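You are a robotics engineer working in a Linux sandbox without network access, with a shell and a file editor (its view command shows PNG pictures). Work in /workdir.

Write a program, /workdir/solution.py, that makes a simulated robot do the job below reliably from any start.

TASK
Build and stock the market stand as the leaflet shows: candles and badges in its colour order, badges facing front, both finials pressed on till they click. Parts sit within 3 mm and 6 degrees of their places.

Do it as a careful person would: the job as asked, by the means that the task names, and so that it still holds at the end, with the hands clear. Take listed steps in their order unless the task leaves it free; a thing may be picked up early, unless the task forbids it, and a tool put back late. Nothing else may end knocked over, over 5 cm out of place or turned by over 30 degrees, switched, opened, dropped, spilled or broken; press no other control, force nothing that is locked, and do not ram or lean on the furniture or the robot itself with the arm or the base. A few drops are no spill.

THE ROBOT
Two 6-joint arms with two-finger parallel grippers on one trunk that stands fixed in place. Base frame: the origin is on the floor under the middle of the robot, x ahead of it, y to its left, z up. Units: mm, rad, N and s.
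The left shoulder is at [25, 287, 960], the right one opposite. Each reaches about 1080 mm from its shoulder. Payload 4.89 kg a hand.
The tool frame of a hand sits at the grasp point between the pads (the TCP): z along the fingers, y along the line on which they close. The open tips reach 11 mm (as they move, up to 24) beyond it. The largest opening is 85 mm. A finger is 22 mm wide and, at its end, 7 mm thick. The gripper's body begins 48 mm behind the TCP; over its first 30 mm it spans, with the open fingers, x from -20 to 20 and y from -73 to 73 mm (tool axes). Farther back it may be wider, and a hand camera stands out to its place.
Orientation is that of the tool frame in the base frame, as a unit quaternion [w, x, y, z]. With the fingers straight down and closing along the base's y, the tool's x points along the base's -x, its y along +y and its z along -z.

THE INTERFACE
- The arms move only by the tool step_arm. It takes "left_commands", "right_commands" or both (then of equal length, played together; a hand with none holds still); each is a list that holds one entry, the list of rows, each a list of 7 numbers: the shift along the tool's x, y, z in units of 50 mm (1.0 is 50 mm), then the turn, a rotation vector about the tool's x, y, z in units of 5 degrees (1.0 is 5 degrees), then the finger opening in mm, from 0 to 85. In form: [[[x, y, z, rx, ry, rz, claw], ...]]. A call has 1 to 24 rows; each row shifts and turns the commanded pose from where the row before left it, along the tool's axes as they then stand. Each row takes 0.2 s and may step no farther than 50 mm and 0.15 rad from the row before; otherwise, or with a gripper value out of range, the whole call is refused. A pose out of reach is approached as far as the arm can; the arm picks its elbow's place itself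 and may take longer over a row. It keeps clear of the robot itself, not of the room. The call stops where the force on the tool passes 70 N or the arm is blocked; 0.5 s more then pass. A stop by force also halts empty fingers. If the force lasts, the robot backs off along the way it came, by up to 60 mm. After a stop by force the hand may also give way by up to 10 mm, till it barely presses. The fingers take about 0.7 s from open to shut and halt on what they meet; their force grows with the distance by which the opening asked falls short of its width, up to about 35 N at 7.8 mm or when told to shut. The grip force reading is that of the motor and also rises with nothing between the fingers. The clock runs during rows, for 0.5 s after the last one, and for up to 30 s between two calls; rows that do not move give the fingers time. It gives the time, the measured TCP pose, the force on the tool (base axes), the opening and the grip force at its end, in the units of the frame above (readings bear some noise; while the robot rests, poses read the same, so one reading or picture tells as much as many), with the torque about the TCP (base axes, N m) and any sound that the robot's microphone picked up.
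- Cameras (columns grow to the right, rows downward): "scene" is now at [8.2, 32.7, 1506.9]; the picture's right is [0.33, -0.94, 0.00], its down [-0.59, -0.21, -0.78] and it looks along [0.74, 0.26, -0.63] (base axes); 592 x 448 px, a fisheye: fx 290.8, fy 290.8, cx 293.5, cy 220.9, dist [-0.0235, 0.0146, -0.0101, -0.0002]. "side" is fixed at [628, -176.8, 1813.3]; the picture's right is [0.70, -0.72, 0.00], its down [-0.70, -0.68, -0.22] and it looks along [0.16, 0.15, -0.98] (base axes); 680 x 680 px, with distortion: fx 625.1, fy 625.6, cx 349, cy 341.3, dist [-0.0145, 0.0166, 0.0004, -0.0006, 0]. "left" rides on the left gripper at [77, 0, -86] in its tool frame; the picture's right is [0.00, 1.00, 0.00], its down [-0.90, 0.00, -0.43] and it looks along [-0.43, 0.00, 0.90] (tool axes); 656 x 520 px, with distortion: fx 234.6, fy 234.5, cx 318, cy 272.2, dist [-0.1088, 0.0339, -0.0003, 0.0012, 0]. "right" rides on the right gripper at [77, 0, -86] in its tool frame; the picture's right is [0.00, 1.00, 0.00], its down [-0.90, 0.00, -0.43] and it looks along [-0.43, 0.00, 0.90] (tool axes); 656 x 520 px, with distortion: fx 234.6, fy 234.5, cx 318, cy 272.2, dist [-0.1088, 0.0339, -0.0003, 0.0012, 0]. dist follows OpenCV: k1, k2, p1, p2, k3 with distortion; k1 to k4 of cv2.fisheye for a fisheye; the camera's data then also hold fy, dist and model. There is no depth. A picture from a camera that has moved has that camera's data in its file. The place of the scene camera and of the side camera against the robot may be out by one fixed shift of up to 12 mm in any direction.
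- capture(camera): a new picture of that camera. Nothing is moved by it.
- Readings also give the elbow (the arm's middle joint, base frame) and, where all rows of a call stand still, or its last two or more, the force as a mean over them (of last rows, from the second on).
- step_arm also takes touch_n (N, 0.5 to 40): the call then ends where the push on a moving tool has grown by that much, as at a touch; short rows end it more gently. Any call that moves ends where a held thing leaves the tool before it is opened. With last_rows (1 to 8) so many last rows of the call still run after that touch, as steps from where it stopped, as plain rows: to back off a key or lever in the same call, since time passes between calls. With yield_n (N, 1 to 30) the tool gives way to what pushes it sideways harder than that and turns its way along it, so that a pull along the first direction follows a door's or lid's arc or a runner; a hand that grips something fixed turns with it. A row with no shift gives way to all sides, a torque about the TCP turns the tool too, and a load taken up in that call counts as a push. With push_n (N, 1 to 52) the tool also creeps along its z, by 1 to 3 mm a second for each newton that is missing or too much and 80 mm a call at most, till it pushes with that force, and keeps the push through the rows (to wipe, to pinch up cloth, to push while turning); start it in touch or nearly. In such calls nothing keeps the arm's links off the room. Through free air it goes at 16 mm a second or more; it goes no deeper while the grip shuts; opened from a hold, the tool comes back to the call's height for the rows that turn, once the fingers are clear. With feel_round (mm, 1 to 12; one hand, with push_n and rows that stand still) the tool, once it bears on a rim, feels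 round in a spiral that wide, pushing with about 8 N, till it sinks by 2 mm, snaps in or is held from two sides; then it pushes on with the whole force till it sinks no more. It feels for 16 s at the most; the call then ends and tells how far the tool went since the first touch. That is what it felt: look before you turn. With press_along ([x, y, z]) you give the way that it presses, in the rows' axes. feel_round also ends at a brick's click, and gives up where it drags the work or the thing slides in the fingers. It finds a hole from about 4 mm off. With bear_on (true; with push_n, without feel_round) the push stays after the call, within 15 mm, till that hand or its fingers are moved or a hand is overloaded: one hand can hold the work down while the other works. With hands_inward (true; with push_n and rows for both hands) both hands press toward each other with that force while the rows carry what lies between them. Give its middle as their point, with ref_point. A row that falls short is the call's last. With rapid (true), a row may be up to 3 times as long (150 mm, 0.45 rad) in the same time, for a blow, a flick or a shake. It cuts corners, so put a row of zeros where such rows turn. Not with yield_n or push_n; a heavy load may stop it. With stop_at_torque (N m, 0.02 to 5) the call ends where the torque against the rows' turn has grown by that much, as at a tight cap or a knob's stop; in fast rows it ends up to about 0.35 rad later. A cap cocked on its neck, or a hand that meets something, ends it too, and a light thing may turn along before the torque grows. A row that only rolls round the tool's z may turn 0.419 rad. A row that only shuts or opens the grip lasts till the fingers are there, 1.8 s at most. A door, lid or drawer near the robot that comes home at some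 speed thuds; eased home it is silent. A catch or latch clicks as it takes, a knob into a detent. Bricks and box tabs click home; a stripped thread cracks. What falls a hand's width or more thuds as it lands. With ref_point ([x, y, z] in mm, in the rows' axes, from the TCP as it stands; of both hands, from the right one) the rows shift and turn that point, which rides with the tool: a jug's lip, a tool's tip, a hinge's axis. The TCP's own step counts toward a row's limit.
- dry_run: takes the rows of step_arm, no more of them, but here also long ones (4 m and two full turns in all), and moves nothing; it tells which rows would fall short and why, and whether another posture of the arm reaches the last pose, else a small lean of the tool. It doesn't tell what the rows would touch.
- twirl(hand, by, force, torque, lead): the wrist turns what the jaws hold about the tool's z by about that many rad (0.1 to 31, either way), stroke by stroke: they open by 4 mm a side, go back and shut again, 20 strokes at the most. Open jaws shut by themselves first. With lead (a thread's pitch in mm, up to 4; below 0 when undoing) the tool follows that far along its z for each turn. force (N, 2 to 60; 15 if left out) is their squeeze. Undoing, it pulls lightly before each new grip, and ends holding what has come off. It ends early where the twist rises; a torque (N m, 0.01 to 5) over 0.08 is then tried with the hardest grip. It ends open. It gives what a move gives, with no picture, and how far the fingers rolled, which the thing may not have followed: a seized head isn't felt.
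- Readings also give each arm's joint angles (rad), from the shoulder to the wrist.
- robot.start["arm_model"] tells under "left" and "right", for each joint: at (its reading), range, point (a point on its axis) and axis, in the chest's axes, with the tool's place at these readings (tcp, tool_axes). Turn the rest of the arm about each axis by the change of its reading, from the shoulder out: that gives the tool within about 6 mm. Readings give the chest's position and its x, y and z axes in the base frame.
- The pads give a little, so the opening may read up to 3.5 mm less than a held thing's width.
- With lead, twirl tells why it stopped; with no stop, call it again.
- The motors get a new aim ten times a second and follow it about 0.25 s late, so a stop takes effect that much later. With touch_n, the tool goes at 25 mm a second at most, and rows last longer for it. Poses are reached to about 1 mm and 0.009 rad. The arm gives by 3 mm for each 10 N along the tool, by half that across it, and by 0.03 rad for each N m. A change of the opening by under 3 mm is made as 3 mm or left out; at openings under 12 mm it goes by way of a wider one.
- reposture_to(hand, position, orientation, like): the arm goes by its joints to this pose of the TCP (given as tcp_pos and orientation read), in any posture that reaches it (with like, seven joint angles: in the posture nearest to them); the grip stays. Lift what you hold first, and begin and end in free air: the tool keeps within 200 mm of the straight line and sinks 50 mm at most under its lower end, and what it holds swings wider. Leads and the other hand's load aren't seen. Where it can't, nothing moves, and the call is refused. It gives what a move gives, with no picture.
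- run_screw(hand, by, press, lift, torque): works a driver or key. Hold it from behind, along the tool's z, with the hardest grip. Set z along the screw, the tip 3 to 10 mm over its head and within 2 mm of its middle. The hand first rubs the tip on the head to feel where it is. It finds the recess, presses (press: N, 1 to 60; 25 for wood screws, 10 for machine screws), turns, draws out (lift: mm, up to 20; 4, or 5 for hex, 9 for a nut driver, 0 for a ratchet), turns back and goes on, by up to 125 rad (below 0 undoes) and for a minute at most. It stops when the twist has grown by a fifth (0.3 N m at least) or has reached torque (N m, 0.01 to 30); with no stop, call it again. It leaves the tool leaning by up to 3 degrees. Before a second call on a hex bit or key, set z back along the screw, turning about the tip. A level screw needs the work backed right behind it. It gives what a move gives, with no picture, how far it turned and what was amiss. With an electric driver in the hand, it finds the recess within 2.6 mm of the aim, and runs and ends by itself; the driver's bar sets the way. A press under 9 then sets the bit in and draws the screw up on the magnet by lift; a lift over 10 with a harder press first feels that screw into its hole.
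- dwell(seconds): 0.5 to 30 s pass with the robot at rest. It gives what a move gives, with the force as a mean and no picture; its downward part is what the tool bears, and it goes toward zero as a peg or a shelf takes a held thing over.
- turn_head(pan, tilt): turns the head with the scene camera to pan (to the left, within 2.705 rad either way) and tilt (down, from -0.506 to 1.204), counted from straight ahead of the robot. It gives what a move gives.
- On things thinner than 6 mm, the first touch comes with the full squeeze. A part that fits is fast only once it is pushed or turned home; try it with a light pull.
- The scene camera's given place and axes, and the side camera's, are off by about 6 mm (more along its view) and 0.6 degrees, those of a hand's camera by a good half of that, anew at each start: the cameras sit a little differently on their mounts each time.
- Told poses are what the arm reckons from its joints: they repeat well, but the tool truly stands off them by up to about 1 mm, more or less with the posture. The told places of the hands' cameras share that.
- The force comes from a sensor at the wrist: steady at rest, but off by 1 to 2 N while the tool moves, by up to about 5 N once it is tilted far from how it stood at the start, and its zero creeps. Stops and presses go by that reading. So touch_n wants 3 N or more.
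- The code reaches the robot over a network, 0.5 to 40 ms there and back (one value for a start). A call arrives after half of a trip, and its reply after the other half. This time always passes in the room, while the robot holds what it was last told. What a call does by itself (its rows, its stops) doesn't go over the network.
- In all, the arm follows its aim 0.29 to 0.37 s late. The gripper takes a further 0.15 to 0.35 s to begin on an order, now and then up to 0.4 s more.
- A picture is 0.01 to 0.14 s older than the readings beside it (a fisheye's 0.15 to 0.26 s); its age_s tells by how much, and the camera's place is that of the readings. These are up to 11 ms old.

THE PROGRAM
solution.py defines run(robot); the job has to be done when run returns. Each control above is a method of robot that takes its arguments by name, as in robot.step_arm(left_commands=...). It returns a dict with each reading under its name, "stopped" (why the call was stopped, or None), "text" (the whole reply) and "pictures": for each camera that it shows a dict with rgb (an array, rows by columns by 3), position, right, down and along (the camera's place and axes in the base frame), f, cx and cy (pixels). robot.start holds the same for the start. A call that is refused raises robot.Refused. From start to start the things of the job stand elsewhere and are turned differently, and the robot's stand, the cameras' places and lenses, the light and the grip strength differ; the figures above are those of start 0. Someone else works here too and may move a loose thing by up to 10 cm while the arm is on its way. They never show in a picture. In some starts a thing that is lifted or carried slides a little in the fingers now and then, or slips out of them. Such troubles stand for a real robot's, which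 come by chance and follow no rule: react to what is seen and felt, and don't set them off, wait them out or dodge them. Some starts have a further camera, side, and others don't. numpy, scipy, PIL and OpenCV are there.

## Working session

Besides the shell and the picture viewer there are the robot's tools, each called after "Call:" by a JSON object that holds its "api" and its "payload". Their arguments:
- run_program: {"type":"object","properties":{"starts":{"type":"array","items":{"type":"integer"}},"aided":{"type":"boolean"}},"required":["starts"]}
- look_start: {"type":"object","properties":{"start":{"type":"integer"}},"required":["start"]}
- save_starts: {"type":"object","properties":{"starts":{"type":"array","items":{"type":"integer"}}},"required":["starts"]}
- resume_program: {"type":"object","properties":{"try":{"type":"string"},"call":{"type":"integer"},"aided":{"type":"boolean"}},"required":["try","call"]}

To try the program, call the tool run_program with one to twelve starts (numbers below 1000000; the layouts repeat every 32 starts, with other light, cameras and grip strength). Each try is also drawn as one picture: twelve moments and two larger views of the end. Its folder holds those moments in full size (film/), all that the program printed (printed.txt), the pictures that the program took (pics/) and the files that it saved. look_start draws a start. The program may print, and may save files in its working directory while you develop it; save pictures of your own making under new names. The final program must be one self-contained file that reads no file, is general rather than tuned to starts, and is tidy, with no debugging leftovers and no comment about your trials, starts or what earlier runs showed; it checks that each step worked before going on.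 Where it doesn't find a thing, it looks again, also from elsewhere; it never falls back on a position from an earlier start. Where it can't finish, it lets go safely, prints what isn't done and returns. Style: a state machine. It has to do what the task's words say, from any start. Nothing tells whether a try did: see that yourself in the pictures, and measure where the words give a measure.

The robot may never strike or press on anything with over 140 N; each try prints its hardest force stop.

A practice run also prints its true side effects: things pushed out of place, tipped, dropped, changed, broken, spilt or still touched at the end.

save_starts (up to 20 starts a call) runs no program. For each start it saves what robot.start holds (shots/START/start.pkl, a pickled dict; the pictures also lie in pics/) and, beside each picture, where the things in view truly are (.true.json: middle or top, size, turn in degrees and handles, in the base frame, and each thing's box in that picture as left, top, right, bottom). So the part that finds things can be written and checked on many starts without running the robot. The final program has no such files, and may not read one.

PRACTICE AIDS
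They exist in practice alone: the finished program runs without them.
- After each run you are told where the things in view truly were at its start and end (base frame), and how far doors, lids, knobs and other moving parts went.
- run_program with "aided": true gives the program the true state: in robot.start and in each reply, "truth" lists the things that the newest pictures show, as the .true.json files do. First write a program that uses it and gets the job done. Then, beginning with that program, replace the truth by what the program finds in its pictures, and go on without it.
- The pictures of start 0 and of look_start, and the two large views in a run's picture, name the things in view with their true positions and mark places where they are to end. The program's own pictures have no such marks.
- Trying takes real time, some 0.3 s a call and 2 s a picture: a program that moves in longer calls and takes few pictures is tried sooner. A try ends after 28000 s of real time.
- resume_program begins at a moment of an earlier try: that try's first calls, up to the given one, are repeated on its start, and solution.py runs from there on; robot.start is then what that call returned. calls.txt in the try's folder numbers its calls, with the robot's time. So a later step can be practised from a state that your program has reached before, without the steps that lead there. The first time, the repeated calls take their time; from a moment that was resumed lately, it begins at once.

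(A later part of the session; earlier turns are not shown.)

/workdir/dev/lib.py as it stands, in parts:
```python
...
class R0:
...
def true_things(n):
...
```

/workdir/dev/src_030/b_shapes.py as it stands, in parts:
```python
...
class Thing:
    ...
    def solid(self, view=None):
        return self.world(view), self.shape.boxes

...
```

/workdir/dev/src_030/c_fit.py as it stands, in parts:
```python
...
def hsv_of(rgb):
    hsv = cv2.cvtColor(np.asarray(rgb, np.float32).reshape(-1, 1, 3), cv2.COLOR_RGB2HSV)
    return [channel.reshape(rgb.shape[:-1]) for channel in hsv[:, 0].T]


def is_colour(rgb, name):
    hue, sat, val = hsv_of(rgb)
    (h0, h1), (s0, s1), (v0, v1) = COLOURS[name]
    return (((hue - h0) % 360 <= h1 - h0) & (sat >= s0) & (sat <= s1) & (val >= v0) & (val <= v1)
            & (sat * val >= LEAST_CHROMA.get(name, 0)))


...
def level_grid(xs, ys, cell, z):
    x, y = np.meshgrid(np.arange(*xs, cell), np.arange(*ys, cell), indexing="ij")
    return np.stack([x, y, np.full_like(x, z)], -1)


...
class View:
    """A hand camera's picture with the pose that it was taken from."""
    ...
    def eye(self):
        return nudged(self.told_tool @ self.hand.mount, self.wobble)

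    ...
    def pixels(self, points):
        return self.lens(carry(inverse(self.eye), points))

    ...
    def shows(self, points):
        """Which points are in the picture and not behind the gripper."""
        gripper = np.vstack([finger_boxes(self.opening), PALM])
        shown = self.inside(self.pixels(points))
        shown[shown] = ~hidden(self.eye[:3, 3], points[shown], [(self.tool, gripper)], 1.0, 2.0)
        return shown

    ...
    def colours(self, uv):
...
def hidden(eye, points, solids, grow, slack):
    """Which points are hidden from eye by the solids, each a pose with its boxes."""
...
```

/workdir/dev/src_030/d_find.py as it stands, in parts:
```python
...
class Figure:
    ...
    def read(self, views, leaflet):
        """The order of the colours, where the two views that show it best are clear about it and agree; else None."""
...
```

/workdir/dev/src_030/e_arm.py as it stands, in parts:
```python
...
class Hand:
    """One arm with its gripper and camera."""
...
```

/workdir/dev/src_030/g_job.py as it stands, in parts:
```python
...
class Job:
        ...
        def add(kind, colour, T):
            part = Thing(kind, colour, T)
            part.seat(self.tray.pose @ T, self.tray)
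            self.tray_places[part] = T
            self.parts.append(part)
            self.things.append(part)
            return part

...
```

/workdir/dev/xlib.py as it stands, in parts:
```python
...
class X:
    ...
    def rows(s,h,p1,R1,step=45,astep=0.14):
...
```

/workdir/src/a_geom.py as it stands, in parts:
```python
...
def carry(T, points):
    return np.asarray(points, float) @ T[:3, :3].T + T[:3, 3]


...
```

Call:
{"api": "run_program", "payload": {"starts": [225,226,227,228,229,230,231,244,245,246,247,248]}}

```text
start 225: the program ran to its end; ended at 866 s after 573 calls; force stops 0; side effects: none; picture: runs/030_start225/film.png
truly, at the start (base frame, mm): stall stand base middle [717.0, -5.0, 750.0], turned 88.0 degrees; stepped side middle [887.0, -343.0, 794.0], turned -90.0 degrees; stepped side middle [887.0, -398.0, 794.0], turned -90.0 degrees; badge shelf middle [755.0, 275.0, 762.0], turned 175.0 degrees; candle shelf middle [707.0, 382.0, 762.0], turned -6.0 degrees; badge card middle [695.0, -277.0, 772.0], turned -90.0 degrees; badge card middle [694.0, -393.0, 772.0], turned -90.0 degrees; badge card middle [696.0, -219.0, 772.0], turned -90.0 degrees; badge card middle [695.0, -335.0, 772.0], turned -90.0 degrees; stall candle middle [762.0, -336.0, 786.0], turned -90.0 degrees; stall candle middle [763.0, -220.0, 786.0], turned -90.0 degrees; stall candle middle [762.0, -394.0, 786.0], turned -90.0 degrees; stall candle middle [763.0, -278.0, 786.0], turned -90.0 degrees; sign post middle [933.0, -218.0, 809.0], turned -90.0 degrees; sign post middle [933.0, -278.0, 809.0], turned -90.0 degrees; stall sign middle [683.0, 201.0, 771.0], turned -179.0 degrees
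truly, at the end (base frame, mm): stall stand base middle [717.0, -5.0, 750.0], turned 88.0 degrees; stepped side middle [711.0, -130.0, 798.0], turned 88.0 degrees; stepped side middle [720.0, 120.0, 798.0], turned 88.0 degrees; badge shelf middle [686.0, -4.0, 838.0], turned 88.0 degrees; candle shelf middle [745.0, -6.0, 802.0], turned -92.0 degrees; badge card middle [688.0, -71.0, 863.0], turned 88.0 degrees; badge card middle [689.0, -26.0, 863.0], turned 88.0 degrees; badge card middle [690.0, 18.0, 863.0], turned 88.0 degrees; badge card middle [691.0, 62.0, 863.0], turned 88.0 degrees; stall candle middle [742.0, -88.0, 802.0], turned -92.0 degrees; stall candle middle [743.0, -33.0, 802.0], turned -92.0 degrees; stall candle middle [745.0, 20.0, 802.0], turned -77.0 degrees; stall candle middle [747.0, 75.0, 802.0], turned -83.0 degrees; sign post middle [689.0, 96.0, 896.0], turned -17.0 degrees; sign post middle [683.0, -104.0, 896.0], turned -62.0 degrees; stall sign middle [686.0, -4.0, 932.0], turned 88.0 degrees
The leaflet shows the badges blue, orange, purple, green and the candles yellow, purple, green, red.
The stand is built and stocked.

start 226: the program ran to its end; ended at 991 s after 675 calls; force stops 0; side effects: none; picture: runs/030_start226/film.png
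truly, at the start (base frame, mm): stall stand base middle [725.0, 0.0, 750.0], turned 67.0 degrees; stepped side middle [911.0, -349.0, 794.0], turned -90.0 degrees; stepped side middle [911.0, -404.0, 794.0], turned -90.0 degrees; badge shelf middle [792.0, 272.0, 762.0], turned 177.0 degrees; candle shelf middle [875.0, 373.0, 761.0], turned -179.0 degrees; badge card middle [718.0, -284.0, 772.0], turned -90.0 degrees; badge card middle [718.0, -400.0, 772.0], turned -90.0 degrees; badge card middle [719.0, -226.0, 772.0], turned -90.0 degrees; badge card middle [718.0, -342.0, 772.0], turned -90.0 degrees; stall candle middle [786.0, -343.0, 786.0], turned -90.0 degrees; stall candle middle [786.0, -227.0, 786.0], turned -90.0 degrees; stall candle middle [786.0, -401.0, 786.0], turned -90.0 degrees; stall candle middle [786.0, -285.0, 786.0], turned -90.0 degrees; sign post middle [956.0, -224.0, 809.0], turned -90.0 degrees; sign post middle [956.0, -284.0, 809.0], turned -90.0 degrees; stall sign middle [759.0, 210.0, 771.0], turned 179.0 degrees
truly, at the end (base frame, mm): stall stand base middle [725.0, 0.0, 750.0], turned 67.0 degrees; stepped side middle [675.0, -115.0, 798.0], turned 67.0 degrees; stepped side middle [772.0, 116.0, 798.0], turned 67.0 degrees; badge shelf middle [696.0, 12.0, 838.0], turned -113.0 degrees; candle shelf middle [751.0, -10.0, 802.0], turned -113.0 degrees; badge card middle [674.0, -51.0, 863.0], turned 67.0 degrees; badge card middle [691.0, -11.0, 863.0], turned 67.0 degrees; badge card middle [708.0, 30.0, 863.0], turned 67.0 degrees; badge card middle [725.0, 70.0, 863.0], turned 67.0 degrees; stall candle middle [719.0, -84.0, 802.0], turned -113.0 degrees; stall candle middle [741.0, -35.0, 802.0], turned -113.0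 degrees; stall candle middle [761.0, 16.0, 802.0], turned -98.0 degrees; stall candle middle [782.0, 65.0, 802.0], turned -113.0 degrees; sign post middle [735.0, 103.0, 896.0], turned -34.0 degrees; sign post middle [657.0, -81.0, 896.0], turned -83.0 degrees; stall sign middle [696.0, 11.0, 932.0], turned -113.0 degrees
The leaflet shows the badges blue, orange, purple, green and the candles yellow, purple, green, red.
cream sign: the part does not go in
The stand is built and stocked.

start 227: the program ran to its end; ended at 863 s after 594 calls; force stops 0; side effects: none; picture: runs/030_start227/film.png
truly, at the start (base frame, mm): stall stand base middle [796.0, 59.0, 750.0], turned 43.0 degrees; stepped side middle [891.0, -303.0, 794.0], turned -94.0 degrees; stepped side middle [887.0, -358.0, 794.0], turned -94.0 degrees; badge shelf middle [803.0, 334.0, 762.0], turned 0.0 degrees; candle shelf middle [877.0, 423.0, 761.0], turned 179.0 degrees; badge card middle [703.0, -225.0, 772.0], turned -94.0 degrees; badge card middle [695.0, -341.0, 772.0], turned -94.0 degrees; badge card middle [708.0, -168.0, 772.0], turned -94.0 degrees; badge card middle [699.0, -283.0, 772.0], turned -94.0 degrees; stall candle middle [767.0, -288.0, 786.0], turned -94.0 degrees; stall candle middle [775.0, -172.0, 786.0], turned -94.0 degrees; stall candle middle [763.0, -346.0, 786.0], turned -94.0 degrees; stall candle middle [771.0, -230.0, 786.0], turned -94.0 degrees; sign post middle [945.0, -182.0, 809.0], turned -94.0 degrees; sign post middle [941.0, -242.0, 809.0], turned -94.0 degrees; stall sign middle [804.0, 259.0, 774.0], turned 0.0 degrees
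truly, at the end (base frame, mm): stall stand base middle [753.0, 36.0, 750.0], turned -46.0 degrees; stepped side middle [840.0, -54.0, 798.0], turned -46.0 degrees; stepped side middle [668.0, 127.0, 798.0], turned -46.0 degrees; badge shelf middle [775.0, 57.0, 838.0], turned -46.0 degrees; candle shelf middle [733.0, 16.0, 802.0], turned 134.0 degrees; badge card middle [727.0, 102.0, 863.0], turned -46.0 degrees; badge card middle [757.0, 71.0, 863.0], turned -46.0 degrees; badge card middle [787.0, 39.0, 863.0], turned -46.0 degrees; badge card middle [818.0, 7.0, 863.0], turned -46.0 degrees; stall candle middle [676.0, 74.0, 803.0], turned -77.0 degrees; stall candle middle [714.0, 35.0, 803.0], turned -46.0 degrees; stall candle middle [751.0, -4.0, 803.0], turned -46.0 degrees; stall candle middle [789.0, -44.0, 803.0], turned -61.0 degrees; sign post middle [844.0, -15.0, 896.0], turned -122.0 degrees; sign post middle [706.0, 129.0, 896.0], turned -120.0 degrees; stall sign middle [775.0, 57.0, 932.0], turned -47.0 degrees
The leaflet shows the badges blue, orange, purple, green and the candles yellow, purple, green, red.
The stand is built and stocked.

start 228: the program ran to its end; ended at 912 s after 614 calls; force stops 0; side effects: none; picture: runs/030_start228/film.png
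truly, at the start (base frame, mm): stall stand base middle [810.0, -6.0, 750.0], turned 22.0 degrees; stepped side middle [941.0, -346.0, 794.0], turned -89.0 degrees; stepped side middle [941.0, -401.0, 794.0], turned -89.0 degrees; badge shelf middle [903.0, 295.0, 762.0], turned 4.0 degrees; candle shelf middle [846.0, 379.0, 762.0], turned 1.0 degrees; badge card middle [748.0, -284.0, 772.0], turned -89.0 degrees; badge card middle [749.0, -400.0, 772.0], turned -89.0 degrees; badge card middle [747.0, -226.0, 772.0], turned -89.0 degrees; badge card middle [748.0, -342.0, 772.0], turned -89.0 degrees; stall candle middle [816.0, -341.0, 786.0], turned -89.0 degrees; stall candle middle [815.0, -225.0, 786.0], turned -89.0 degrees; stall candle middle [816.0, -399.0, 786.0], turned -89.0 degrees; stall candle middle [815.0, -283.0, 786.0], turned -89.0 degrees; sign post middle [985.0, -221.0, 809.0], turned -89.0 degrees; sign post middle [985.0, -281.0, 809.0], turned -89.0 degrees; stall sign middle [735.0, 213.0, 772.0], turned -7.0 degrees
truly, at the end (base frame, mm): stall stand base middle [794.0, -6.0, 750.0], turned -73.0 degrees; stepped side middle [759.0, 114.0, 798.0], turned -73.0 degrees; stepped side middle [831.0, -125.0, 798.0], turned -73.0 degrees; badge shelf middle [823.0, 3.0, 838.0], turned -73.0 degrees; candle shelf middle [766.0, -14.0, 802.0], turned -73.0 degrees; badge card middle [801.0, 64.0, 863.0], turned -73.0 degrees; badge card middle [813.0, 22.0, 863.0], turned -73.0 degrees; badge card middle [826.0, -20.0, 863.0], turned -73.0 degrees; badge card middle [839.0, -62.0, 863.0], turned -73.0 degrees; stall candle middle [742.0, 63.0, 803.0], turned -58.0 degrees; stall candle middle [758.0, 12.0, 803.0], turned -73.0 degrees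; stall candle middle [774.0, -40.0, 803.0], turned -58.0 degrees; stall candle middle [789.0, -91.0, 803.0], turned -73.0 degrees; sign post middle [852.0, -93.0, 896.0], turned -133.0 degrees; sign post middle [794.0, 98.0, 896.0], turned -42.0 degrees; stall sign middle [824.0, 3.0, 932.0], turned -73.0 degrees
The leaflet shows the badges blue, orange, purple, green and the candles yellow, purple, green, red.
The stand is built and stocked.

start 229: the program ran to its end; ended at 796 s after 576 calls; force stops 0; side effects: none; picture: runs/030_start229/film.png
truly, at the start (base frame, mm): stall stand base middle [799.0, -79.0, 750.0], turned -159.0 degrees; stepped side middle [900.0, -402.0, 794.0], turned -94.0 degrees; stepped side middle [897.0, -457.0, 794.0], turned -94.0 degrees; badge shelf middle [805.0, 231.0, 762.0], turned -1.0 degrees; candle shelf middle [806.0, 321.0, 762.0], turned -1.0 degrees; badge card middle [712.0, -326.0, 772.0], turned -94.0 degrees; badge card middle [705.0, -442.0, 772.0], turned -94.0 degrees; badge card middle [716.0, -268.0, 772.0], turned -94.0 degrees; badge card middle [708.0, -384.0, 772.0], turned -94.0 degrees; stall candle middle [776.0, -388.0, 786.0], turned -94.0 degrees; stall candle middle [783.0, -273.0, 786.0], turned -94.0 degrees; stall candle middle [772.0, -446.0, 786.0], turned -94.0 degrees; stall candle middle [780.0, -330.0, 786.0], turned -94.0 degrees; sign post middle [953.0, -281.0, 809.0], turned -94.0 degrees; sign post middle [949.0, -340.0, 809.0], turned -94.0 degrees; stall sign middle [804.0, 156.0, 774.0], turned -1.0 degrees
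truly, at the end (base frame, mm): stall stand base middle [758.0, -116.0, 750.0], turned -158.0 degrees; stepped side middle [875.0, -70.0, 798.0], turned -158.0 degrees; stepped side middle [643.0, -163.0, 798.0], turned -158.0 degrees; badge shelf middle [770.0, -144.0, 838.0], turned 22.0 degrees; candle shelf middle [748.0, -89.0, 802.0], turned 22.0 degrees; badge card middle [829.0, -116.0, 863.0], turned -158.0 degrees; badge card middle [788.0, -132.0, 863.0], turned -158.0 degrees; badge card middle [747.0, -149.0, 863.0], turned -158.0 degrees; badge card middle [707.0, -165.0, 863.0], turned -158.0 degrees; stall candle middle [823.0, -58.0, 803.0], turned -143.0 degrees; stall candle middle [773.0, -78.0, 803.0], turned -143.0 degrees; stall candle middle [722.0, -99.0, 803.0], turned -113.0 degrees; stall candle middle [672.0, -119.0, 803.0], turned -129.0 degrees; sign post middle [677.0, -181.0, 896.0], turned -83.0 degrees; sign post middle [862.0, -107.0, 896.0], turned -98.0 degrees; stall sign middle [770.0, -144.0, 932.0], turned 22.0 degrees
The leaflet shows the badges blue, orange, purple, green and the candles yellow, purple, green, red.
The stand is built and stocked.

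start 230: the program ran to its end; ended at 803 s after 558 calls; force stops 0; side effects: none; picture: runs/030_start230/film.png
truly, at the start (base frame, mm): stall stand base middle [827.0, 195.0, 750.0], turned 0.0 degrees; stepped side middle [950.0, -190.0, 794.0], turned -90.0 degrees; stepped side middle [950.0, -245.0, 794.0], turned -90.0 degrees; badge shelf middle [855.0, 423.0, 762.0], turned 6.0 degrees; candle shelf middle [845.0, 513.0, 762.0], turned 6.0 degrees; badge card middle [757.0, -126.0, 772.0], turned -90.0 degrees; badge card middle [757.0, -242.0, 772.0], turned -90.0 degrees; badge card middle [757.0, -68.0, 772.0], turned -90.0 degrees; badge card middle [757.0, -184.0, 772.0], turned -90.0 degrees; stall candle middle [825.0, -184.0, 786.0], turned -90.0 degrees; stall candle middle [825.0, -68.0, 786.0], turned -90.0 degrees; stall candle middle [825.0, -242.0, 786.0], turned -90.0 degrees; stall candle middle [825.0, -126.0, 786.0], turned -90.0 degrees; sign post middle [995.0, -65.0, 809.0], turned -90.0 degrees; sign post middle [995.0, -125.0, 809.0], turned -90.0 degrees; stall sign middle [838.0, 345.0, 774.0], turned 175.0 degrees
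truly, at the end (base frame, mm): stall stand base middle [801.0, 149.0, 750.0], turned -42.0 degrees; stepped side middle [894.0, 66.0, 798.0], turned -42.0 degrees; stepped side middle [709.0, 234.0, 798.0], turned -42.0 degrees; badge shelf middle [822.0, 171.0, 838.0], turned -42.0 degrees; candle shelf middle [782.0, 128.0, 802.0], turned -42.0 degrees; badge card middle [771.0, 213.0, 863.0], turned -42.0 degrees; badge card middle [803.0, 183.0, 863.0], turned -42.0 degrees; badge card middle [836.0, 154.0, 863.0], turned -42.0 degrees; badge card middle [868.0, 125.0, 863.0], turned -42.0 degrees; stall candle middle [722.0, 181.0, 803.0], turned -57.0 degrees; stall candle middle [762.0, 145.0, 803.0], turned -42.0 degrees; stall candle middle [802.0, 109.0, 803.0], turned -42.0 degrees; stall candle middle [842.0, 72.0, 803.0], turned -57.0 degrees; sign post middle [895.0, 104.0, 896.0], turned -87.0 degrees; sign post middle [748.0, 239.0, 896.0], turned -76.0 degrees; stall sign middle [822.0, 172.0, 932.0], turned 138.0 degrees
The leaflet shows the badges blue, orange, purple, green and the candles yellow, purple, green, red.
The stand is built and stocked.

start 231: the program ran to its end; ended at 888 s after 613 calls; force stops 0; side effects: none; picture: runs/030_start231/film.png
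truly, at the start (base frame, mm): stall stand base middle [760.0, -8.0, 750.0], turned 19.0 degrees; stepped side middle [890.0, -344.0, 794.0], turned -88.0 degrees; stepped side middle [891.0, -399.0, 794.0], turned -88.0 degrees; badge shelf middle [795.0, 289.0, 762.0], turned -6.0 degrees; candle shelf middle [804.0, 378.0, 762.0], turned -6.0 degrees; badge card middle [696.0, -286.0, 772.0], turned -88.0 degrees; badge card middle [699.0, -402.0, 772.0], turned -88.0 degrees; badge card middle [694.0, -228.0, 772.0], turned -88.0 degrees; badge card middle [697.0, -344.0, 772.0], turned -88.0 degrees; stall candle middle [765.0, -342.0, 786.0], turned -88.0 degrees; stall candle middle [762.0, -226.0, 786.0], turned -88.0 degrees; stall candle middle [766.0, -400.0, 786.0], turned -88.0 degrees; stall candle middle [763.0, -284.0, 786.0], turned -88.0 degrees; sign post middle [932.0, -218.0, 809.0], turned -88.0 degrees; sign post middle [933.0, -278.0, 809.0], turned -88.0 degrees; stall sign middle [787.0, 214.0, 774.0], turned -6.0 degrees
truly, at the end (base frame, mm): stall stand base middle [761.0, 11.0, 750.0], turned -11.0 degrees; stepped side middle [638.0, 35.0, 798.0], turned -11.0 degrees; stepped side middle [884.0, -11.0, 798.0], turned -11.0 degrees; badge shelf middle [767.0, 42.0, 838.0], turned -11.0 degrees; candle shelf middle [756.0, -17.0, 802.0], turned -11.0 degrees; badge card middle [701.0, 50.0, 863.0], turned -11.0 degrees; badge card middle [744.0, 42.0, 863.0], turned -11.0 degrees; badge card middle [787.0, 34.0, 863.0], turned -11.0 degrees; badge card middle [830.0, 26.0, 863.0], turned -11.0 degrees; stall candle middle [675.0, -3.0, 802.0], turned -26.0 degrees; stall candle middle [729.0, -13.0, 803.0], turned -11.0 degrees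; stall candle middle [782.0, -23.0, 803.0], turned 4.0 degrees; stall candle middle [835.0, -32.0, 803.0], turned -10.0 degrees; sign post middle [865.0, 23.0, 896.0], turned -85.0 degrees; sign post middle [668.0, 60.0, 896.0], turned -86.0 degrees; stall sign middle [767.0, 42.0, 932.0], turned -11.0 degrees
The leaflet shows the badges blue, orange, purple, green and the candles yellow, purple, green, red.
The stand is built and stocked.

start 244: the program ran to its end; ended at 927 s after 636 calls; force stops 0; side effects: none; picture: runs/030_start244/film.png
truly, at the start (base frame, mm): stall stand base middle [799.0, 25.0, 750.0], turned -30.0 degrees; stepped side middle [950.0, -290.0, 794.0], turned -90.0 degrees; stepped side middle [950.0, -345.0, 794.0], turned -90.0 degrees; badge shelf middle [898.0, 330.0, 762.0], turned 3.0 degrees; candle shelf middle [850.0, 430.0, 762.0], turned 0.0 degrees; badge card middle [757.0, -226.0, 772.0], turned -90.0 degrees; badge card middle [757.0, -342.0, 772.0], turned -90.0 degrees; badge card middle [757.0, -168.0, 772.0], turned -90.0 degrees; badge card middle [757.0, -284.0, 772.0], turned -90.0 degrees; stall candle middle [825.0, -284.0, 786.0], turned -90.0 degrees; stall candle middle [825.0, -168.0, 786.0], turned -90.0 degrees; stall candle middle [825.0, -342.0, 786.0], turned -90.0 degrees; stall candle middle [825.0, -226.0, 786.0], turned -90.0 degrees; sign post middle [995.0, -165.0, 809.0], turned -90.0 degrees; sign post middle [995.0, -225.0, 809.0], turned -90.0 degrees; stall sign middle [850.0, 265.0, 774.0], turned 0.0 degrees
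truly, at the end (base frame, mm): stall stand base middle [799.0, 25.0, 750.0], turned -30.0 degrees; stepped side middle [692.0, 87.0, 798.0], turned -30.0 degrees; stepped side middle [909.0, -36.0, 798.0], turned -30.0 degrees; badge shelf middle [815.0, 51.0, 838.0], turned -30.0 degrees; candle shelf middle [785.0, 0.0, 802.0], turned -30.0 degrees; badge card middle [756.0, 80.0, 863.0], turned -30.0 degrees; badge card middle [794.0, 59.0, 863.0], turned -30.0 degrees; badge card middle [832.0, 37.0, 863.0], turned -30.0 degrees; badge card middle [870.0, 15.0, 863.0], turned -30.0 degrees; stall candle middle [714.0, 40.0, 803.0], turned -34.0 degrees; stall candle middle [761.0, 13.0, 803.0], turned -18.0 degrees; stall candle middle [809.0, -14.0, 803.0], turned -29.0 degrees; stall candle middle [855.0, -41.0, 803.0], turned -45.0 degrees; sign post middle [902.0, 1.0, 896.0], turned -90.0 degrees; sign post middle [728.0, 100.0, 896.0], turned -86.0 degrees; stall sign middle [815.0, 51.0, 932.0], turned -30.0 degrees
The leaflet shows the badges blue, orange, purple, green and the candles yellow, purple, green, red.
orange badge: the part slipped out of the fingers
The stand is built and stocked.

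start 245: the program ran to its end; ended at 835 s after 560 calls; force stops 0; side effects: none; picture: runs/030_start245/film.png
truly, at the start (base frame, mm): stall stand base middle [771.0, 76.0, 750.0], turned -19.0 degrees; stepped side middle [913.0, -292.0, 794.0], turned -89.0 degrees; stepped side middle [914.0, -347.0, 794.0], turned -89.0 degrees; badge shelf middle [800.0, 340.0, 762.0], turned 0.0 degrees; candle shelf middle [740.0, 435.0, 761.0], turned -6.0 degrees; badge card middle [720.0, -230.0, 772.0], turned -89.0 degrees; badge card middle [722.0, -346.0, 772.0], turned -89.0 degrees; badge card middle [719.0, -172.0, 772.0], turned -89.0 degrees; badge card middle [721.0, -288.0, 772.0], turned -89.0 degrees; stall candle middle [788.0, -287.0, 786.0], turned -89.0 degrees; stall candle middle [787.0, -171.0, 786.0], turned -89.0 degrees; stall candle middle [789.0, -345.0, 786.0], turned -89.0 degrees; stall candle middle [788.0, -229.0, 786.0], turned -89.0 degrees; sign post middle [957.0, -166.0, 809.0], turned -89.0 degrees; sign post middle [957.0, -226.0, 809.0], turned -89.0 degrees; stall sign middle [800.0, 265.0, 774.0], turned 0.0 degrees
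truly, at the end (base frame, mm): stall stand base middle [751.0, -20.0, 750.0], turned -8.0 degrees; stepped side middle [628.0, -1.0, 798.0], turned -8.0 degrees; stepped side middle [875.0, -36.0, 798.0], turned -8.0 degrees; badge shelf middle [756.0, 11.0, 838.0], turned -8.0 degrees; candle shelf middle [748.0, -48.0, 802.0], turned -8.0 degrees; badge card middle [689.0, 17.0, 863.0], turned -8.0 degrees; badge card middle [733.0, 10.0, 863.0], turned -8.0 degrees; badge card middle [777.0, 4.0, 863.0], turned -8.0 degrees; badge card middle [820.0, -2.0, 863.0], turned -8.0 degrees; stall candle middle [667.0, -37.0, 802.0], turned -29.0 degrees; stall candle middle [721.0, -45.0, 803.0], turned -8.0 degrees; stall candle middle [774.0, -52.0, 803.0], turned -8.0 degrees; stall candle middle [828.0, -60.0, 803.0], turned -8.0 degrees; sign post middle [854.0, -3.0, 896.0], turned -82.0 degrees; sign post middle [656.0, 25.0, 896.0], turned -98.0 degrees; stall sign middle [756.0, 11.0, 932.0], turned -8.0 degrees
The leaflet shows the badges blue, orange, purple, green and the candles yellow, purple, green, red.
The stand is built and stocked.

start 246: the program ran to its end; ended at 876 s after 587 calls; force stops 0; side effects: none; picture: runs/030_start246/film.png
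truly, at the start (base frame, mm): stall stand base middle [754.0, 39.0, 750.0], turned 2.0 degrees; stepped side middle [880.0, -298.0, 794.0], turned -91.0 degrees; stepped side middle [878.0, -353.0, 794.0], turned -91.0 degrees; badge shelf middle [802.0, 329.0, 762.0], turned -1.0 degrees; candle shelf middle [804.0, 419.0, 762.0], turned -1.0 degrees; badge card middle [688.0, -230.0, 772.0], turned -91.0 degrees; badge card middle [686.0, -346.0, 772.0], turned -91.0 degrees; badge card middle [690.0, -172.0, 772.0], turned -91.0 degrees; badge card middle [687.0, -288.0, 772.0], turned -91.0 degrees; stall candle middle [755.0, -289.0, 786.0], turned -91.0 degrees; stall candle middle [757.0, -173.0, 786.0], turned -91.0 degrees; stall candle middle [754.0, -347.0, 786.0], turned -91.0 degrees; stall candle middle [756.0, -231.0, 786.0], turned -91.0 degrees; sign post middle [927.0, -174.0, 809.0], turned -91.0 degrees; sign post middle [926.0, -234.0, 809.0], turned -91.0 degrees; stall sign middle [800.0, 254.0, 774.0], turned -1.0 degrees
truly, at the end (base frame, mm): stall stand base middle [754.0, 39.0, 750.0], turned 2.0 degrees; stepped side middle [629.0, 35.0, 798.0], turned 2.0 degrees; stepped side middle [879.0, 45.0, 798.0], turned 2.0 degrees; badge shelf middle [753.0, 70.0, 838.0], turned 2.0 degrees; candle shelf middle [756.0, 11.0, 802.0], turned 2.0 degrees; badge card middle [687.0, 64.0, 863.0], turned 2.0 degrees; badge card middle [731.0, 66.0, 863.0], turned 2.0 degrees; badge card middle [775.0, 68.0, 863.0], turned 2.0 degrees; badge card middle [819.0, 69.0, 863.0], turned 2.0 degrees; stall candle middle [674.0, 6.0, 803.0], turned -27.0 degrees; stall candle middle [729.0, 9.0, 803.0], turned 3.0 degrees; stall candle middle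 [783.0, 11.0, 803.0], turned 2.0 degrees; stall candle middle [837.0, 13.0, 803.0], turned -12.0 degrees; sign post middle [853.0, 75.0, 896.0], turned -72.0 degrees; sign post middle [653.0, 66.0, 896.0], turned -133.0 degrees; stall sign middle [753.0, 71.0, 932.0], turned 3.0 degrees
The leaflet shows the badges blue, orange, purple, green and the candles yellow, purple, green, red.
The stand is built and stocked.

start 247: the program ran to its end; ended at 795 s after 562 calls; force stops 0; side effects: none; picture: runs/030_start247/film.png
truly, at the start (base frame, mm): stall stand base middle [792.0, -112.0, 750.0], turned 9.0 degrees; stepped side middle [896.0, -403.0, 794.0], turned -92.0 degrees; stepped side middle [894.0, -458.0, 794.0], turned -92.0 degrees; badge shelf middle [736.0, 226.0, 761.0], turned -5.0 degrees; candle shelf middle [800.0, 330.0, 762.0], turned 0.0 degrees; badge card middle [706.0, -333.0, 772.0], turned -92.0 degrees; badge card middle [702.0, -449.0, 772.0], turned -92.0 degrees; badge card middle [707.0, -275.0, 772.0], turned -92.0 degrees; badge card middle [704.0, -391.0, 772.0], turned -92.0 degrees; stall candle middle [771.0, -393.0, 786.0], turned -92.0 degrees; stall candle middle [775.0, -277.0, 786.0], turned -92.0 degrees; stall candle middle [770.0, -451.0, 786.0], turned -92.0 degrees; stall candle middle [773.0, -335.0, 786.0], turned -92.0 degrees; sign post middle [945.0, -280.0, 809.0], turned -92.0 degrees; sign post middle [943.0, -340.0, 809.0], turned -92.0 degrees; stall sign middle [800.0, 165.0, 774.0], turned 0.0 degrees
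truly, at the end (base frame, mm): stall stand base middle [792.0, -112.0, 750.0], turned 9.0 degrees; stepped side middle [668.0, -130.0, 798.0], turned 9.0 degrees; stepped side middle [915.0, -91.0, 798.0], turned 9.0 degrees; badge shelf middle [787.0, -81.0, 838.0], turned 9.0 degrees; candle shelf middle [797.0, -140.0, 802.0], turned 9.0 degrees; badge card middle [722.0, -95.0, 863.0], turned 9.0 degrees; badge card middle [766.0, -89.0, 863.0], turned 9.0 degrees; badge card middle [809.0, -82.0, 863.0], turned 9.0 degrees; badge card middle [853.0, -75.0, 863.0], turned 9.0 degrees; stall candle middle [716.0, -154.0, 803.0], turned -21.0 degrees; stall candle middle [770.0, -145.0, 803.0], turned 9.0 degrees; stall candle middle [824.0, -136.0, 803.0], turned 24.0 degrees; stall candle middle [876.0, -128.0, 803.0], turned -20.0 degrees; sign post middle [886.0, -65.0, 896.0], turned -66.0 degrees; sign post middle [689.0, -97.0, 896.0], turned -96.0 degrees; stall sign middle [788.0, -81.0, 932.0], turned 9.0 degrees
The leaflet shows the badges blue, orange, purple, green and the candles yellow, purple, green, red.
The stand is built and stocked.

start 248: the program ran to its end; ended at 178 s after 158 calls; force stops 0; side effects: none; picture: runs/030_start248/film.png
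truly, at the start (base frame, mm): stall stand base middle [752.0, 62.0, 750.0], turned 167.0 degrees; stepped side middle [900.0, -240.0, 794.0], turned -90.0 degrees; stepped side middle [900.0, -295.0, 794.0], turned -90.0 degrees; badge shelf middle [780.0, 358.0, 762.0], turned -18.0 degrees; candle shelf middle [807.0, 444.0, 762.0], turned -18.0 degrees; badge card middle [707.0, -176.0, 772.0], turned -90.0 degrees; badge card middle [707.0, -292.0, 772.0], turned -90.0 degrees; badge card middle [707.0, -118.0, 772.0], turned -90.0 degrees; badge card middle [707.0, -234.0, 772.0], turned -90.0 degrees; stall candle middle [775.0, -234.0, 786.0], turned -90.0 degrees; stall candle middle [775.0, -118.0, 786.0], turned -90.0 degrees; stall candle middle [775.0, -292.0, 786.0], turned -90.0 degrees; stall candle middle [775.0, -176.0, 786.0], turned -90.0 degrees; sign post middle [945.0, -115.0, 809.0], turned -90.0 degrees; sign post middle [945.0, -175.0, 809.0], turned -90.0 degrees; stall sign middle [757.0, 287.0, 774.0], turned -18.0 degrees
truly, at the end (base frame, mm): stall stand base middle [752.0, 62.0, 750.0], turned 167.0 degrees; stepped side middle [900.0, -240.0, 794.0], turned -90.0 degrees; stepped side middle [900.0, -295.0, 794.0], turned -90.0 degrees; badge shelf middle [780.0, 358.0, 762.0], turned -18.0 degrees; candle shelf middle [807.0, 444.0, 762.0], turned -18.0 degrees; badge card middle [707.0, -176.0, 772.0], turned -90.0 degrees; badge card middle [707.0, -292.0, 772.0], turned -90.0 degrees; badge card middle [707.0, -118.0, 772.0], turned -90.0 degrees; badge card middle [707.0, -234.0, 772.0], turned -90.0 degrees; stall candle middle [775.0, -234.0, 786.0], turned -90.0 degrees; stall candle middle [775.0, -118.0, 786.0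], turned -90.0 degrees; stall candle middle [775.0, -292.0, 786.0], turned -90.0 degrees; stall candle middle [775.0, -176.0, 786.0], turned -90.0 degrees; sign post middle [945.0, -115.0, 809.0], turned -90.0 degrees; sign post middle [945.0, -175.0, 809.0], turned -90.0 degrees; stall sign middle [757.0, 287.0, 774.0], turned -18.0 degrees
survey: the pictures do not agree with each other
survey: the base is not to be seen
survey: the base is not to be seen
survey: the base is not to be seen
survey: the base is not to be seen
survey: the base is not to be seen
survey: the base is not to be seen
survey: the base is not to be seen
survey: the base is not to be seen
survey: the pictures do not agree with each other
Not done: the last check
```

```bash
cd /workdir; ls runs/030_start248 runs/030_start248/pics | head -30; cat runs/030_start248/pics/$(ls runs/030_start248/pics | grep json | sed -n 6p) | head -30; python - <<'EOF'
import cv2,glob,numpy as np
f=sorted(glob.glob('/workdir/runs/030_start248/pics/*right.png'))[:8]
print(f)
ims=[cv2.imread(x) for x in f[1:7]]
cv2.imwrite('/workdir/v/a.png',np.vstack([np.hstack(ims[:3]),np.hstack(ims[3:])]))
EOF
```

```text
runs/030_start248:
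calls.txt
film
film.png
pics
printed.txt
solution.py

runs/030_start248/pics:
000_left.json
000_left.png
000_right.json
000_right.png
000_scene.json
000_scene.png
000_side.json
000_side.png
006_right.json
006_right.png
009_right.json
009_right.png
013_right.json
013_right.png
016_right.json
016_right.png
018_right.json
018_right.png
022_right.json
022_right.png
025_right.json
{"position": [779.5, -238.7, 1035.3], "right": [0.0025, 1.0, -0.0004], "down": [0.7036, -0.0015, 0.7106], "along": [0.7106, -0.002, -0.7036], "f": 234.6, "cx": 318.0, "cy": 272.2, "fy": 234.5, "dist": [-0.1088, 0.0339, -0.0003, 0.0012, 0], "model": "radial", "age_s": 0.09}['/workdir/runs/030_start248/pics/000_right.png', '/workdir/runs/030_start248/pics/006_right.png', '/workdir/runs/030_start248/pics/009_right.png', '/workdir/runs/030_start248/pics/013_right.png', '/workdir/runs/030_start248/pics/016_right.png', '/workdir/runs/030_start248/pics/018_right.png', '/workdir/runs/030_start248/pics/022_right.png', '/workdir/runs/030_start248/pics/025_right.png']
```

View /workdir/v/a.png

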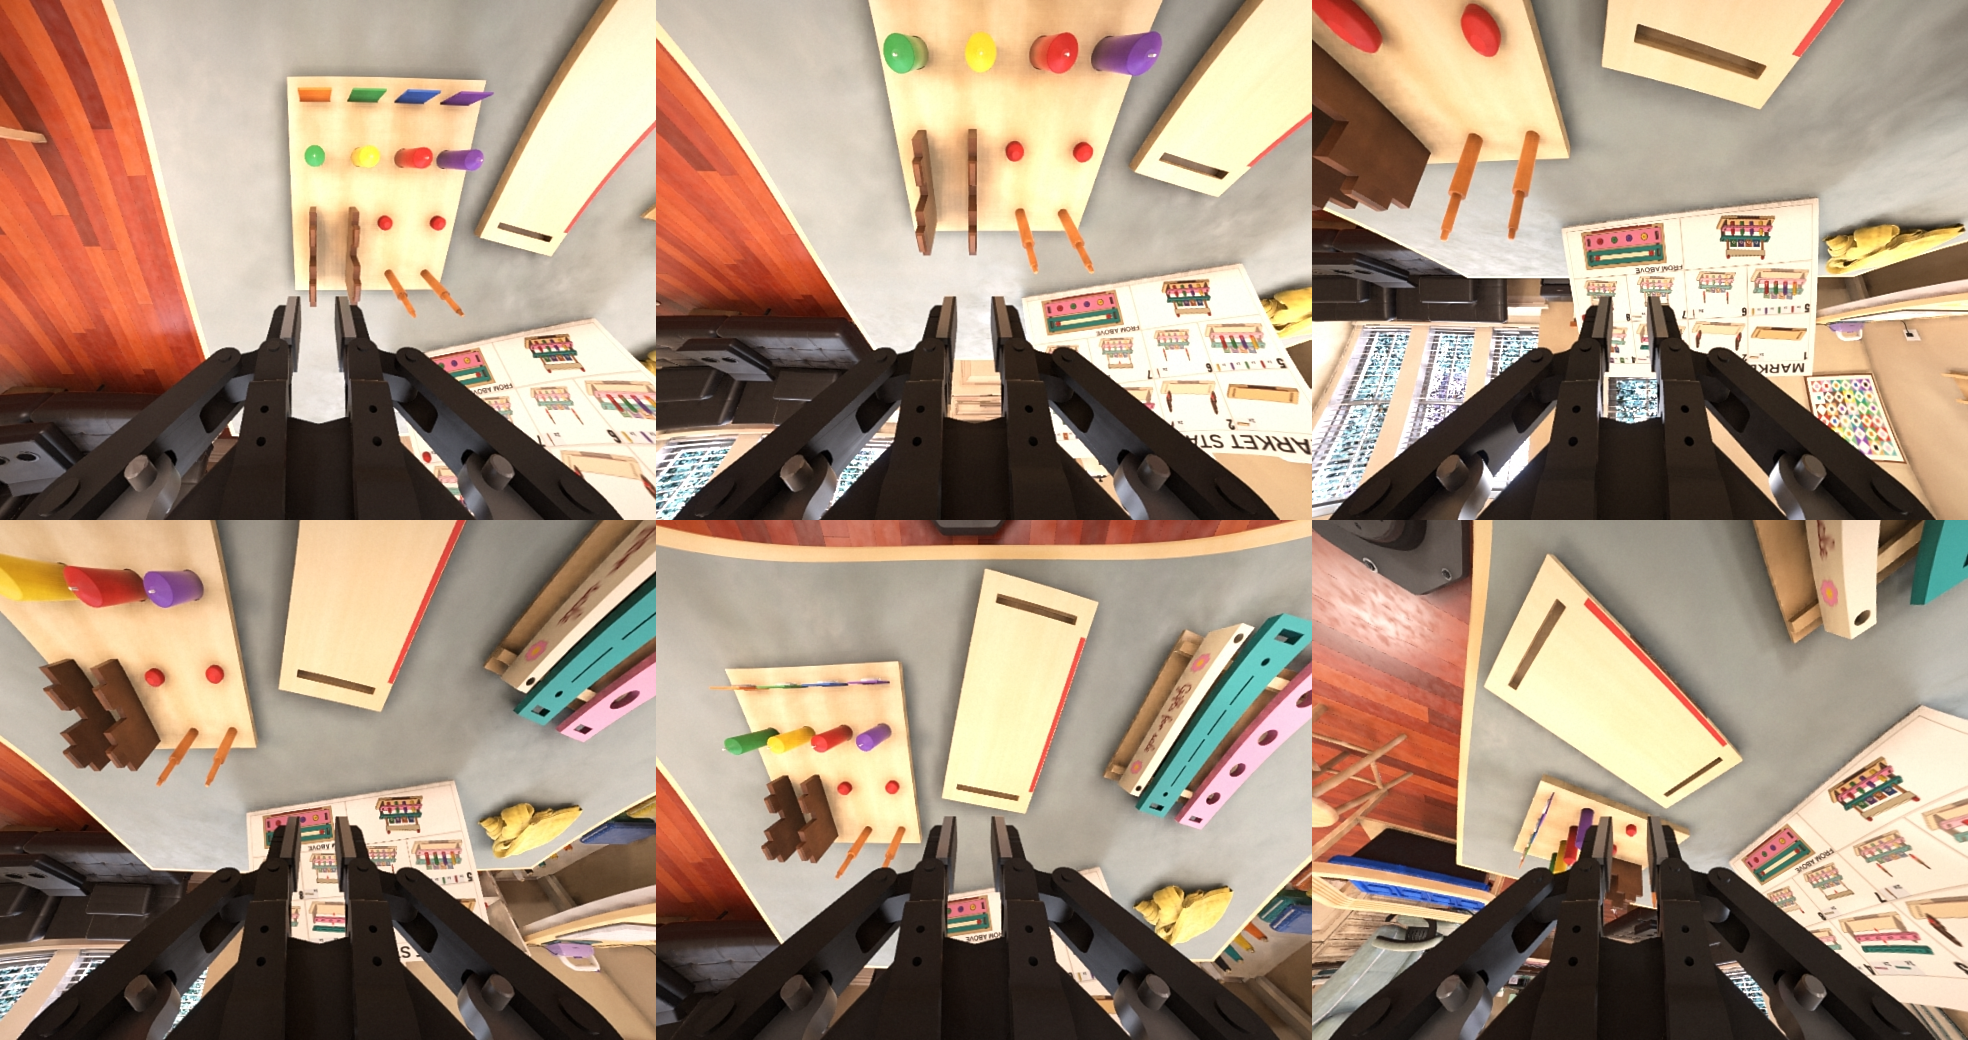

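```bash
cd /workdir; cat > dev/fin.py <<'EOF'
exec(open('/workdir/dev/lib.py').read())
def pics_of(run):
    out=[]
    for f in sorted(glob.glob(f'/workdir/runs/{run}/pics/*.png'),key=lambda f:int(os.path.basename(f).split('_')[0])):
        n,cam=os.path.basename(f)[:-4].split('_')
        if cam in('left','right'): out.append((int(n),cam,f))
    return out
def load_pic(f): return dict(json.load(open(f[:-4]+'.json')),rgb=cv2.imread(f)[:,:,::-1])
def hands_of(run):
    st=pickle.load(open('/workdir/shots/0/start.pkl','rb')); return {k:Hand(R0(st),k) for k in('left','right')}
EOF
cat > /tmp/c1.py <<'EOF'
exec(open('/workdir/dev/fin.py').read())
run='030_start248'; H=hands_of(run); TT=true_things(248)
for n,cam,f in pics_of(run)[:16]:
    p=load_pic(f); v=View(H[cam],p,20); g=H[cam].gain
    pts=carry(TT['base'].pose,level_grid((-110,110),(-40,40),10,20).reshape(-1,3)); pts=pts[v.shows(pts)]
    tp=level_grid((620,1060),(-520,560),10.,740).reshape(-1,3); tp=tp[v.shows(tp)]; tp=tp[~hidden(v.eye[:3,3],tp,[t.solid() for t in TT.values()],15,0)]
    c=v.colours(v.pixels(pts)); t=v.colours(v.pixels(tp))
    print(n,cam,g,'base raw',np.median(c/g,0).round(),'hsv',np.median(hsv_of(c),1),'wood %.2f'%is_colour(c,'wood').mean(),'| table raw',np.median(t/g,0).round(),'wood %.2f grey %.2f'%(is_colour(t,'wood').mean(),is_colour(t,'grey').mean()))
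EOF
python /tmp/c1.py; sed -n '/^def make_base/,/^def make_side/p;' src/b_shapes.py | head -80; grep -n "^def \|^SHAPES" src/b_shapes.py
```

```text
0 left [1.1 1.1 1.1] base raw [229. 214. 181.] hsv [ 40.3   0.2 243.1] wood 0.94 | table raw [153. 156. 148.] wood 0.09 grey 0.79
0 right [1. 1. 1.] base raw [255. 255. 243.] hsv [ 60.    0.  254.9] wood 0.01 | table raw [229. 213. 196.] wood 0.89 grey 0.00
6 right [1. 1. 1.] base raw [255. 255. 221.] hsv [ 60.    0.1 255. ] wood 0.99 | table raw [217. 204. 189.] wood 0.99 grey 0.01
9 right [1. 1. 1.] base raw [255. 254. 208.] hsv [ 60.    0.2 255. ] wood 1.00 | table raw [218. 205. 190.] wood 0.93 grey 0.01
13 right [0.9 0.9 1. ] base raw [254. 225. 175.] hsv [ 45.7   0.2 218.2] wood 1.00 | table raw [186. 176. 160.] wood 0.02 grey 0.91
16 right [0.9 1.  1. ] base raw [255. 225. 176.] hsv [ 46.    0.2 228.8] wood 1.00 | table raw [178. 168. 152.] wood 0.05 grey 0.91
18 right [0.8 0.9 0.9] base raw [255. 251. 196.] hsv [ 73.4   0.2 223.7] wood 0.34 | table raw [193. 182. 166.] wood 0.10 grey 0.91
22 right [1.  1.  1.1] base raw [255. 250. 196.] hsv [ 77.    0.2 255.2] wood 0.06 | table raw [176. 168. 152.] wood 0.06 grey 0.92
25 right [0.8 0.9 0.9] base raw [255. 255. 205.] hsv [ 83.9   0.2 230.8] wood 0.00 | table raw [194. 185. 168.] wood 0.03 grey 0.97
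30 right [0.9 1.  1. ] base raw [255. 239. 193.] hsv [ 63.6   0.2 241.1] wood 0.90 | table raw [190. 180. 166.] wood 0.02 grey 0.96
33 right [0.9 1.  1. ] base raw [255. 251. 200.] hsv [ 80.2   0.2 253.2] wood 0.24 | table raw [211. 199. 184.] wood 0.01 grey 0.72
37 right [0.8 0.9 0.9] base raw [255. 232. 180.] hsv [ 52.6   0.2 211.7] wood 1.00 | table raw [190. 180. 163.] wood 0.03 grey 0.92
40 right [0.8 0.8 0.9] base raw [255. 245. 191.] hsv [ 68.3   0.2 207. ] wood 0.55 | table raw [195. 183. 167.] wood 0.06 grey 0.92
42 right [0.8 0.9 0.9] base raw [255. 254. 199.] hsv [ 77.8   0.2 220.1] wood 0.07 | table raw [200. 189. 171.] wood 0.09 grey 0.91
46 right [0.8 0.9 0.9] base raw [255. 250. 202.] hsv [ 74.9   0.2 216.5] wood 0.13 | table raw [194. 184. 170.] wood 0.03 grey 0.96
49 right [0.8 0.9 0.9] base raw [255. 241. 192.] hsv [ 62.8   0.2 208.8] wood 0.92 | table raw [205. 193. 179.] wood 0.02 grey 0.95
128:def compass(count):
132:def finger_reach(opening):
137:def finger_boxes(opening):
166:def base_shape():
176:def side_shape():
186:def shelf_shape(colour):
200:def sign_shape():
205:def badge_shape():
211:def candle_shape():
216:def finial_shape():
222:def tray_shape():
231:def leaflet_shape():
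242:SHAPES = {name: shape.done() for name, shape in {
```

```bash
cd /workdir; cat > /tmp/c2.py <<'EOF'
exec(open('/workdir/dev/fin.py').read())
H=hands_of(''); seen_n=set(); rows=[]
for d in sorted(glob.glob('/workdir/runs/*_start*')):
    run=os.path.basename(d); n=int(run.split('start')[1])
    if n in seen_n or not os.path.exists(d+'/pics/000_left.png'): continue
    seen_n.add(n); TT=true_things(n)
    for cam in('left','right'):
        p=load_pic(f'{d}/pics/000_{cam}.png'); H[cam].gain=np.ones(3,np.float32); v=View(H[cam],p,85); g=H[cam].gain
        tp=level_grid((620,1060),(-520,560),10.,740).reshape(-1,3); tp=tp[v.shows(tp)]; al=v.colours(v.pixels(tp))/g
        t=al[~hidden(v.eye[:3,3],tp,[t.solid() for t in TT.values()],15,0)&(tp[:,0]>690)]; m=np.median(t,0)
        s=al[(al.min(1)>0.7*al.max(1))&(al.max(1)<250)]; ti=s/s.mean(1,keepdims=True)
        cnt=cKDTree(ti).query_ball_point(ti,0.02,return_length=True); mode=ti[cnt.argmax()]
        far=np.linalg.norm(ti-mode,axis=1)>0.06
        rows.append((n,cam=='left',*m,m[0]/m[1],m[2]/m[1],mode[0]/mode[1],mode[2]/mode[1],cnt.max(),cnt[far].max() if far.any() else 0,len(al)))
R=np.array(rows); print(len(R)); np.set_printoptions(precision=3)
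print(np.percentile(R[:,2:],(0,1,5,25,50,75,95,99,100),axis=0))
print(R[np.argsort(-R[:,5])[:8]]); print(R[np.argsort(R[:,5])[:5]]); print(R[np.argsort(-R[:,3])[:8]]);print(R[np.argsort(R[:,3])[:4]])
print('worst mode',R[np.argsort(-np.abs(R[:,5:7]-R[:,7:9]).max(1))[:5]]); print('worst lead',R[np.argsort(R[:,9]/(R[:,10]+1))[:5]])
print(np.std(np.log(R[:,[3,5,6]]),0), np.corrcoef(R[:,5],R[:,6])[0,1])
EOF
python /tmp/c2.py
```

```text
150
[[ 133.516  128.821  115.723    0.926    0.898    0.927    0.897  240.      27.     468.   ]
 [ 138.69   144.988  139.041    0.932    0.905    0.93     0.902  448.23    36.    1870.91 ]
 [ 149.712  153.739  146.849    0.943    0.925    0.937    0.929  548.25    68.6   2163.   ]
 [ 164.521  169.587  162.12     0.961    0.946    0.956    0.947  807.75   142.75  2696.75 ]
 [ 174.602  179.006  172.379    0.976    0.959    0.973    0.961  987.5    226.5   3027.5  ]
 [ 187.071  191.133  182.92     0.992    0.973    0.985    0.974 1151.25   319.75  3263.75 ]
 [ 203.841  210.607  205.833    1.023    0.989    1.014    0.991 1358.2    389.55  3611.45 ]
 [ 217.042  219.725  210.882    1.04     0.999    1.043    0.998 1601.97   433.55  3715.32 ]
 [ 238.213  223.688  212.36     1.067    1.014    1.057    1.02  1688.     481.    3762.   ]]
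[[ 248.       0.     238.213  223.262  209.572    1.067    0.939    1.057    0.931  685.      36.    2398.   ]
 [ 175.       0.     188.232  180.941  163.562    1.04     0.904    1.044    0.903  740.      77.    2019.   ]
 [ 227.       0.     194.685  187.156  175.598    1.04     0.938    1.035    0.939 1285.      87.    3688.   ]
 [ 225.       1.     133.807  128.821  115.723    1.039    0.898    1.042    0.897  648.     316.    2850.   ]
 [ 198.       1.     187.228  180.689  166.808    1.036    0.923    0.998    0.934 1232.     162.    3125.   ]
 [ 192.       1.     176.055  170.062  157.914    1.035    0.929    1.034    0.937  838.     314.    2163.   ]
 [ 198.       0.     182.184  177.434  163.953    1.027    0.924    1.016    0.915 1222.     305.    3536.   ]
 [ 216.       0.     180.339  175.932  159.375    1.025    0.906    1.023    0.901 1164.     189.    2946.   ]]
[[ 247.       1.     175.396  189.34   187.942    0.926    0.993    0.927    0.998 1253.     246.    3386.   ]
 [ 164.       0.     170.565  183.742  179.88     0.928    0.979    0.933    0.972 1062.     481.    2763.   ]
 [ 178.       1.     181.794  194.352  196.993    0.935    1.014    0.93     1.02   979.     135.    2097.   ]
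 [ 166.       1.     168.     179.383  173.906    0.937    0.969    0.938    0.984 1009.     183.    2941.   ]
 [ 165.       1.     164.949  175.468  174.805    0.94     0.996    0.933    0.989 1224.     244.    3269.   ]]
[[ 160.       1.     222.867  223.688  212.36     0.996    0.949    0.99     0.95  1152.      39.    2296.   ]
 [ 248.       0.     238.213  223.262  209.572    1.067    0.939    1.057    0.931  685.      36.    2398.   ]
 [ 167.       0.     207.516  216.045  210.055    0.961    0.972    0.949    0.971  988.      75.    3243.   ]
 [ 180.       1.     210.979  214.695  211.678    0.983    0.986    0.988    0.987 1688.      65.    2858.   ]
 [ 247.       0.     203.961  214.24   206.438    0.952    0.964    0.951    0.962 1045.     118.    3073.   ]
 [ 207.       0.     206.581  212.809  207.895    0.971    0.977    0.97     0.982 1285.      56.    2821.   ]
 [ 200.       0.     210.509  210.767  200.69     0.999    0.952    0.999    0.947  983.      36.    2714.   ]
 [ 213.       1.     198.132  210.724  209.061    0.94     0.992    0.936    0.985  884.      73.    2258.   ]]
[[ 225.       1.     133.807  128.821  115.723    1.039    0.898    1.042    0.897  648.     316.    2850.   ]
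 [ 188.       1.     133.516  141.989  138.       0.94     0.972    0.934    0.992  987.     374.    3415.   ]
 [ 194.       1.     147.116  148.11   141.225    0.993    0.954    0.992    0.959  898.     359.    3033.   ]
 [ 219.       0.     143.773  150.441  147.74     0.956    0.982    0.955    0.973 1331.     424.    3233.   ]]
worst mode [[ 173.       1.     187.521  187.398  185.965    1.001    0.992    0.958    0.996  959.     164.    2503.   ]
 [ 198.       1.     187.228  180.689  166.808    1.036    0.923    0.998    0.934 1232.     162.    3125.   ]
 [ 226.       0.     173.492  179.367  176.234    0.967    0.983    0.964    0.952  462.     436.    2401.   ]
 [ 171.       1.     185.787  191.886  180.175    0.968    0.939    0.956    0.967  792.      93.    2051.   ]
 [ 244.       1.     149.275  154.049  142.63     0.969    0.926    0.966    0.948  778.     315.    3242.   ]]
worst lead [[ 226.       0.     173.492  179.367  176.234    0.967    0.983    0.964    0.952  462.     436.    2401.   ]
 [ 184.       1.     160.828  160.934  149.5      0.999    0.929    0.985    0.949  507.     312.    2523.   ]
 [ 225.       0.     176.587  181.757  176.266    0.972    0.97     0.975    0.961  663.     381.    3045.   ]
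 [ 191.       0.     164.875  164.656  162.066    1.001    0.984    0.992    0.989  604.     321.    2694.   ]
 [ 194.       0.     169.059  169.447  162.687    0.998    0.96     0.991    0.957  754.     394.    3288.   ]]
[0.095 0.025 0.021] -0.6474628796003519
```

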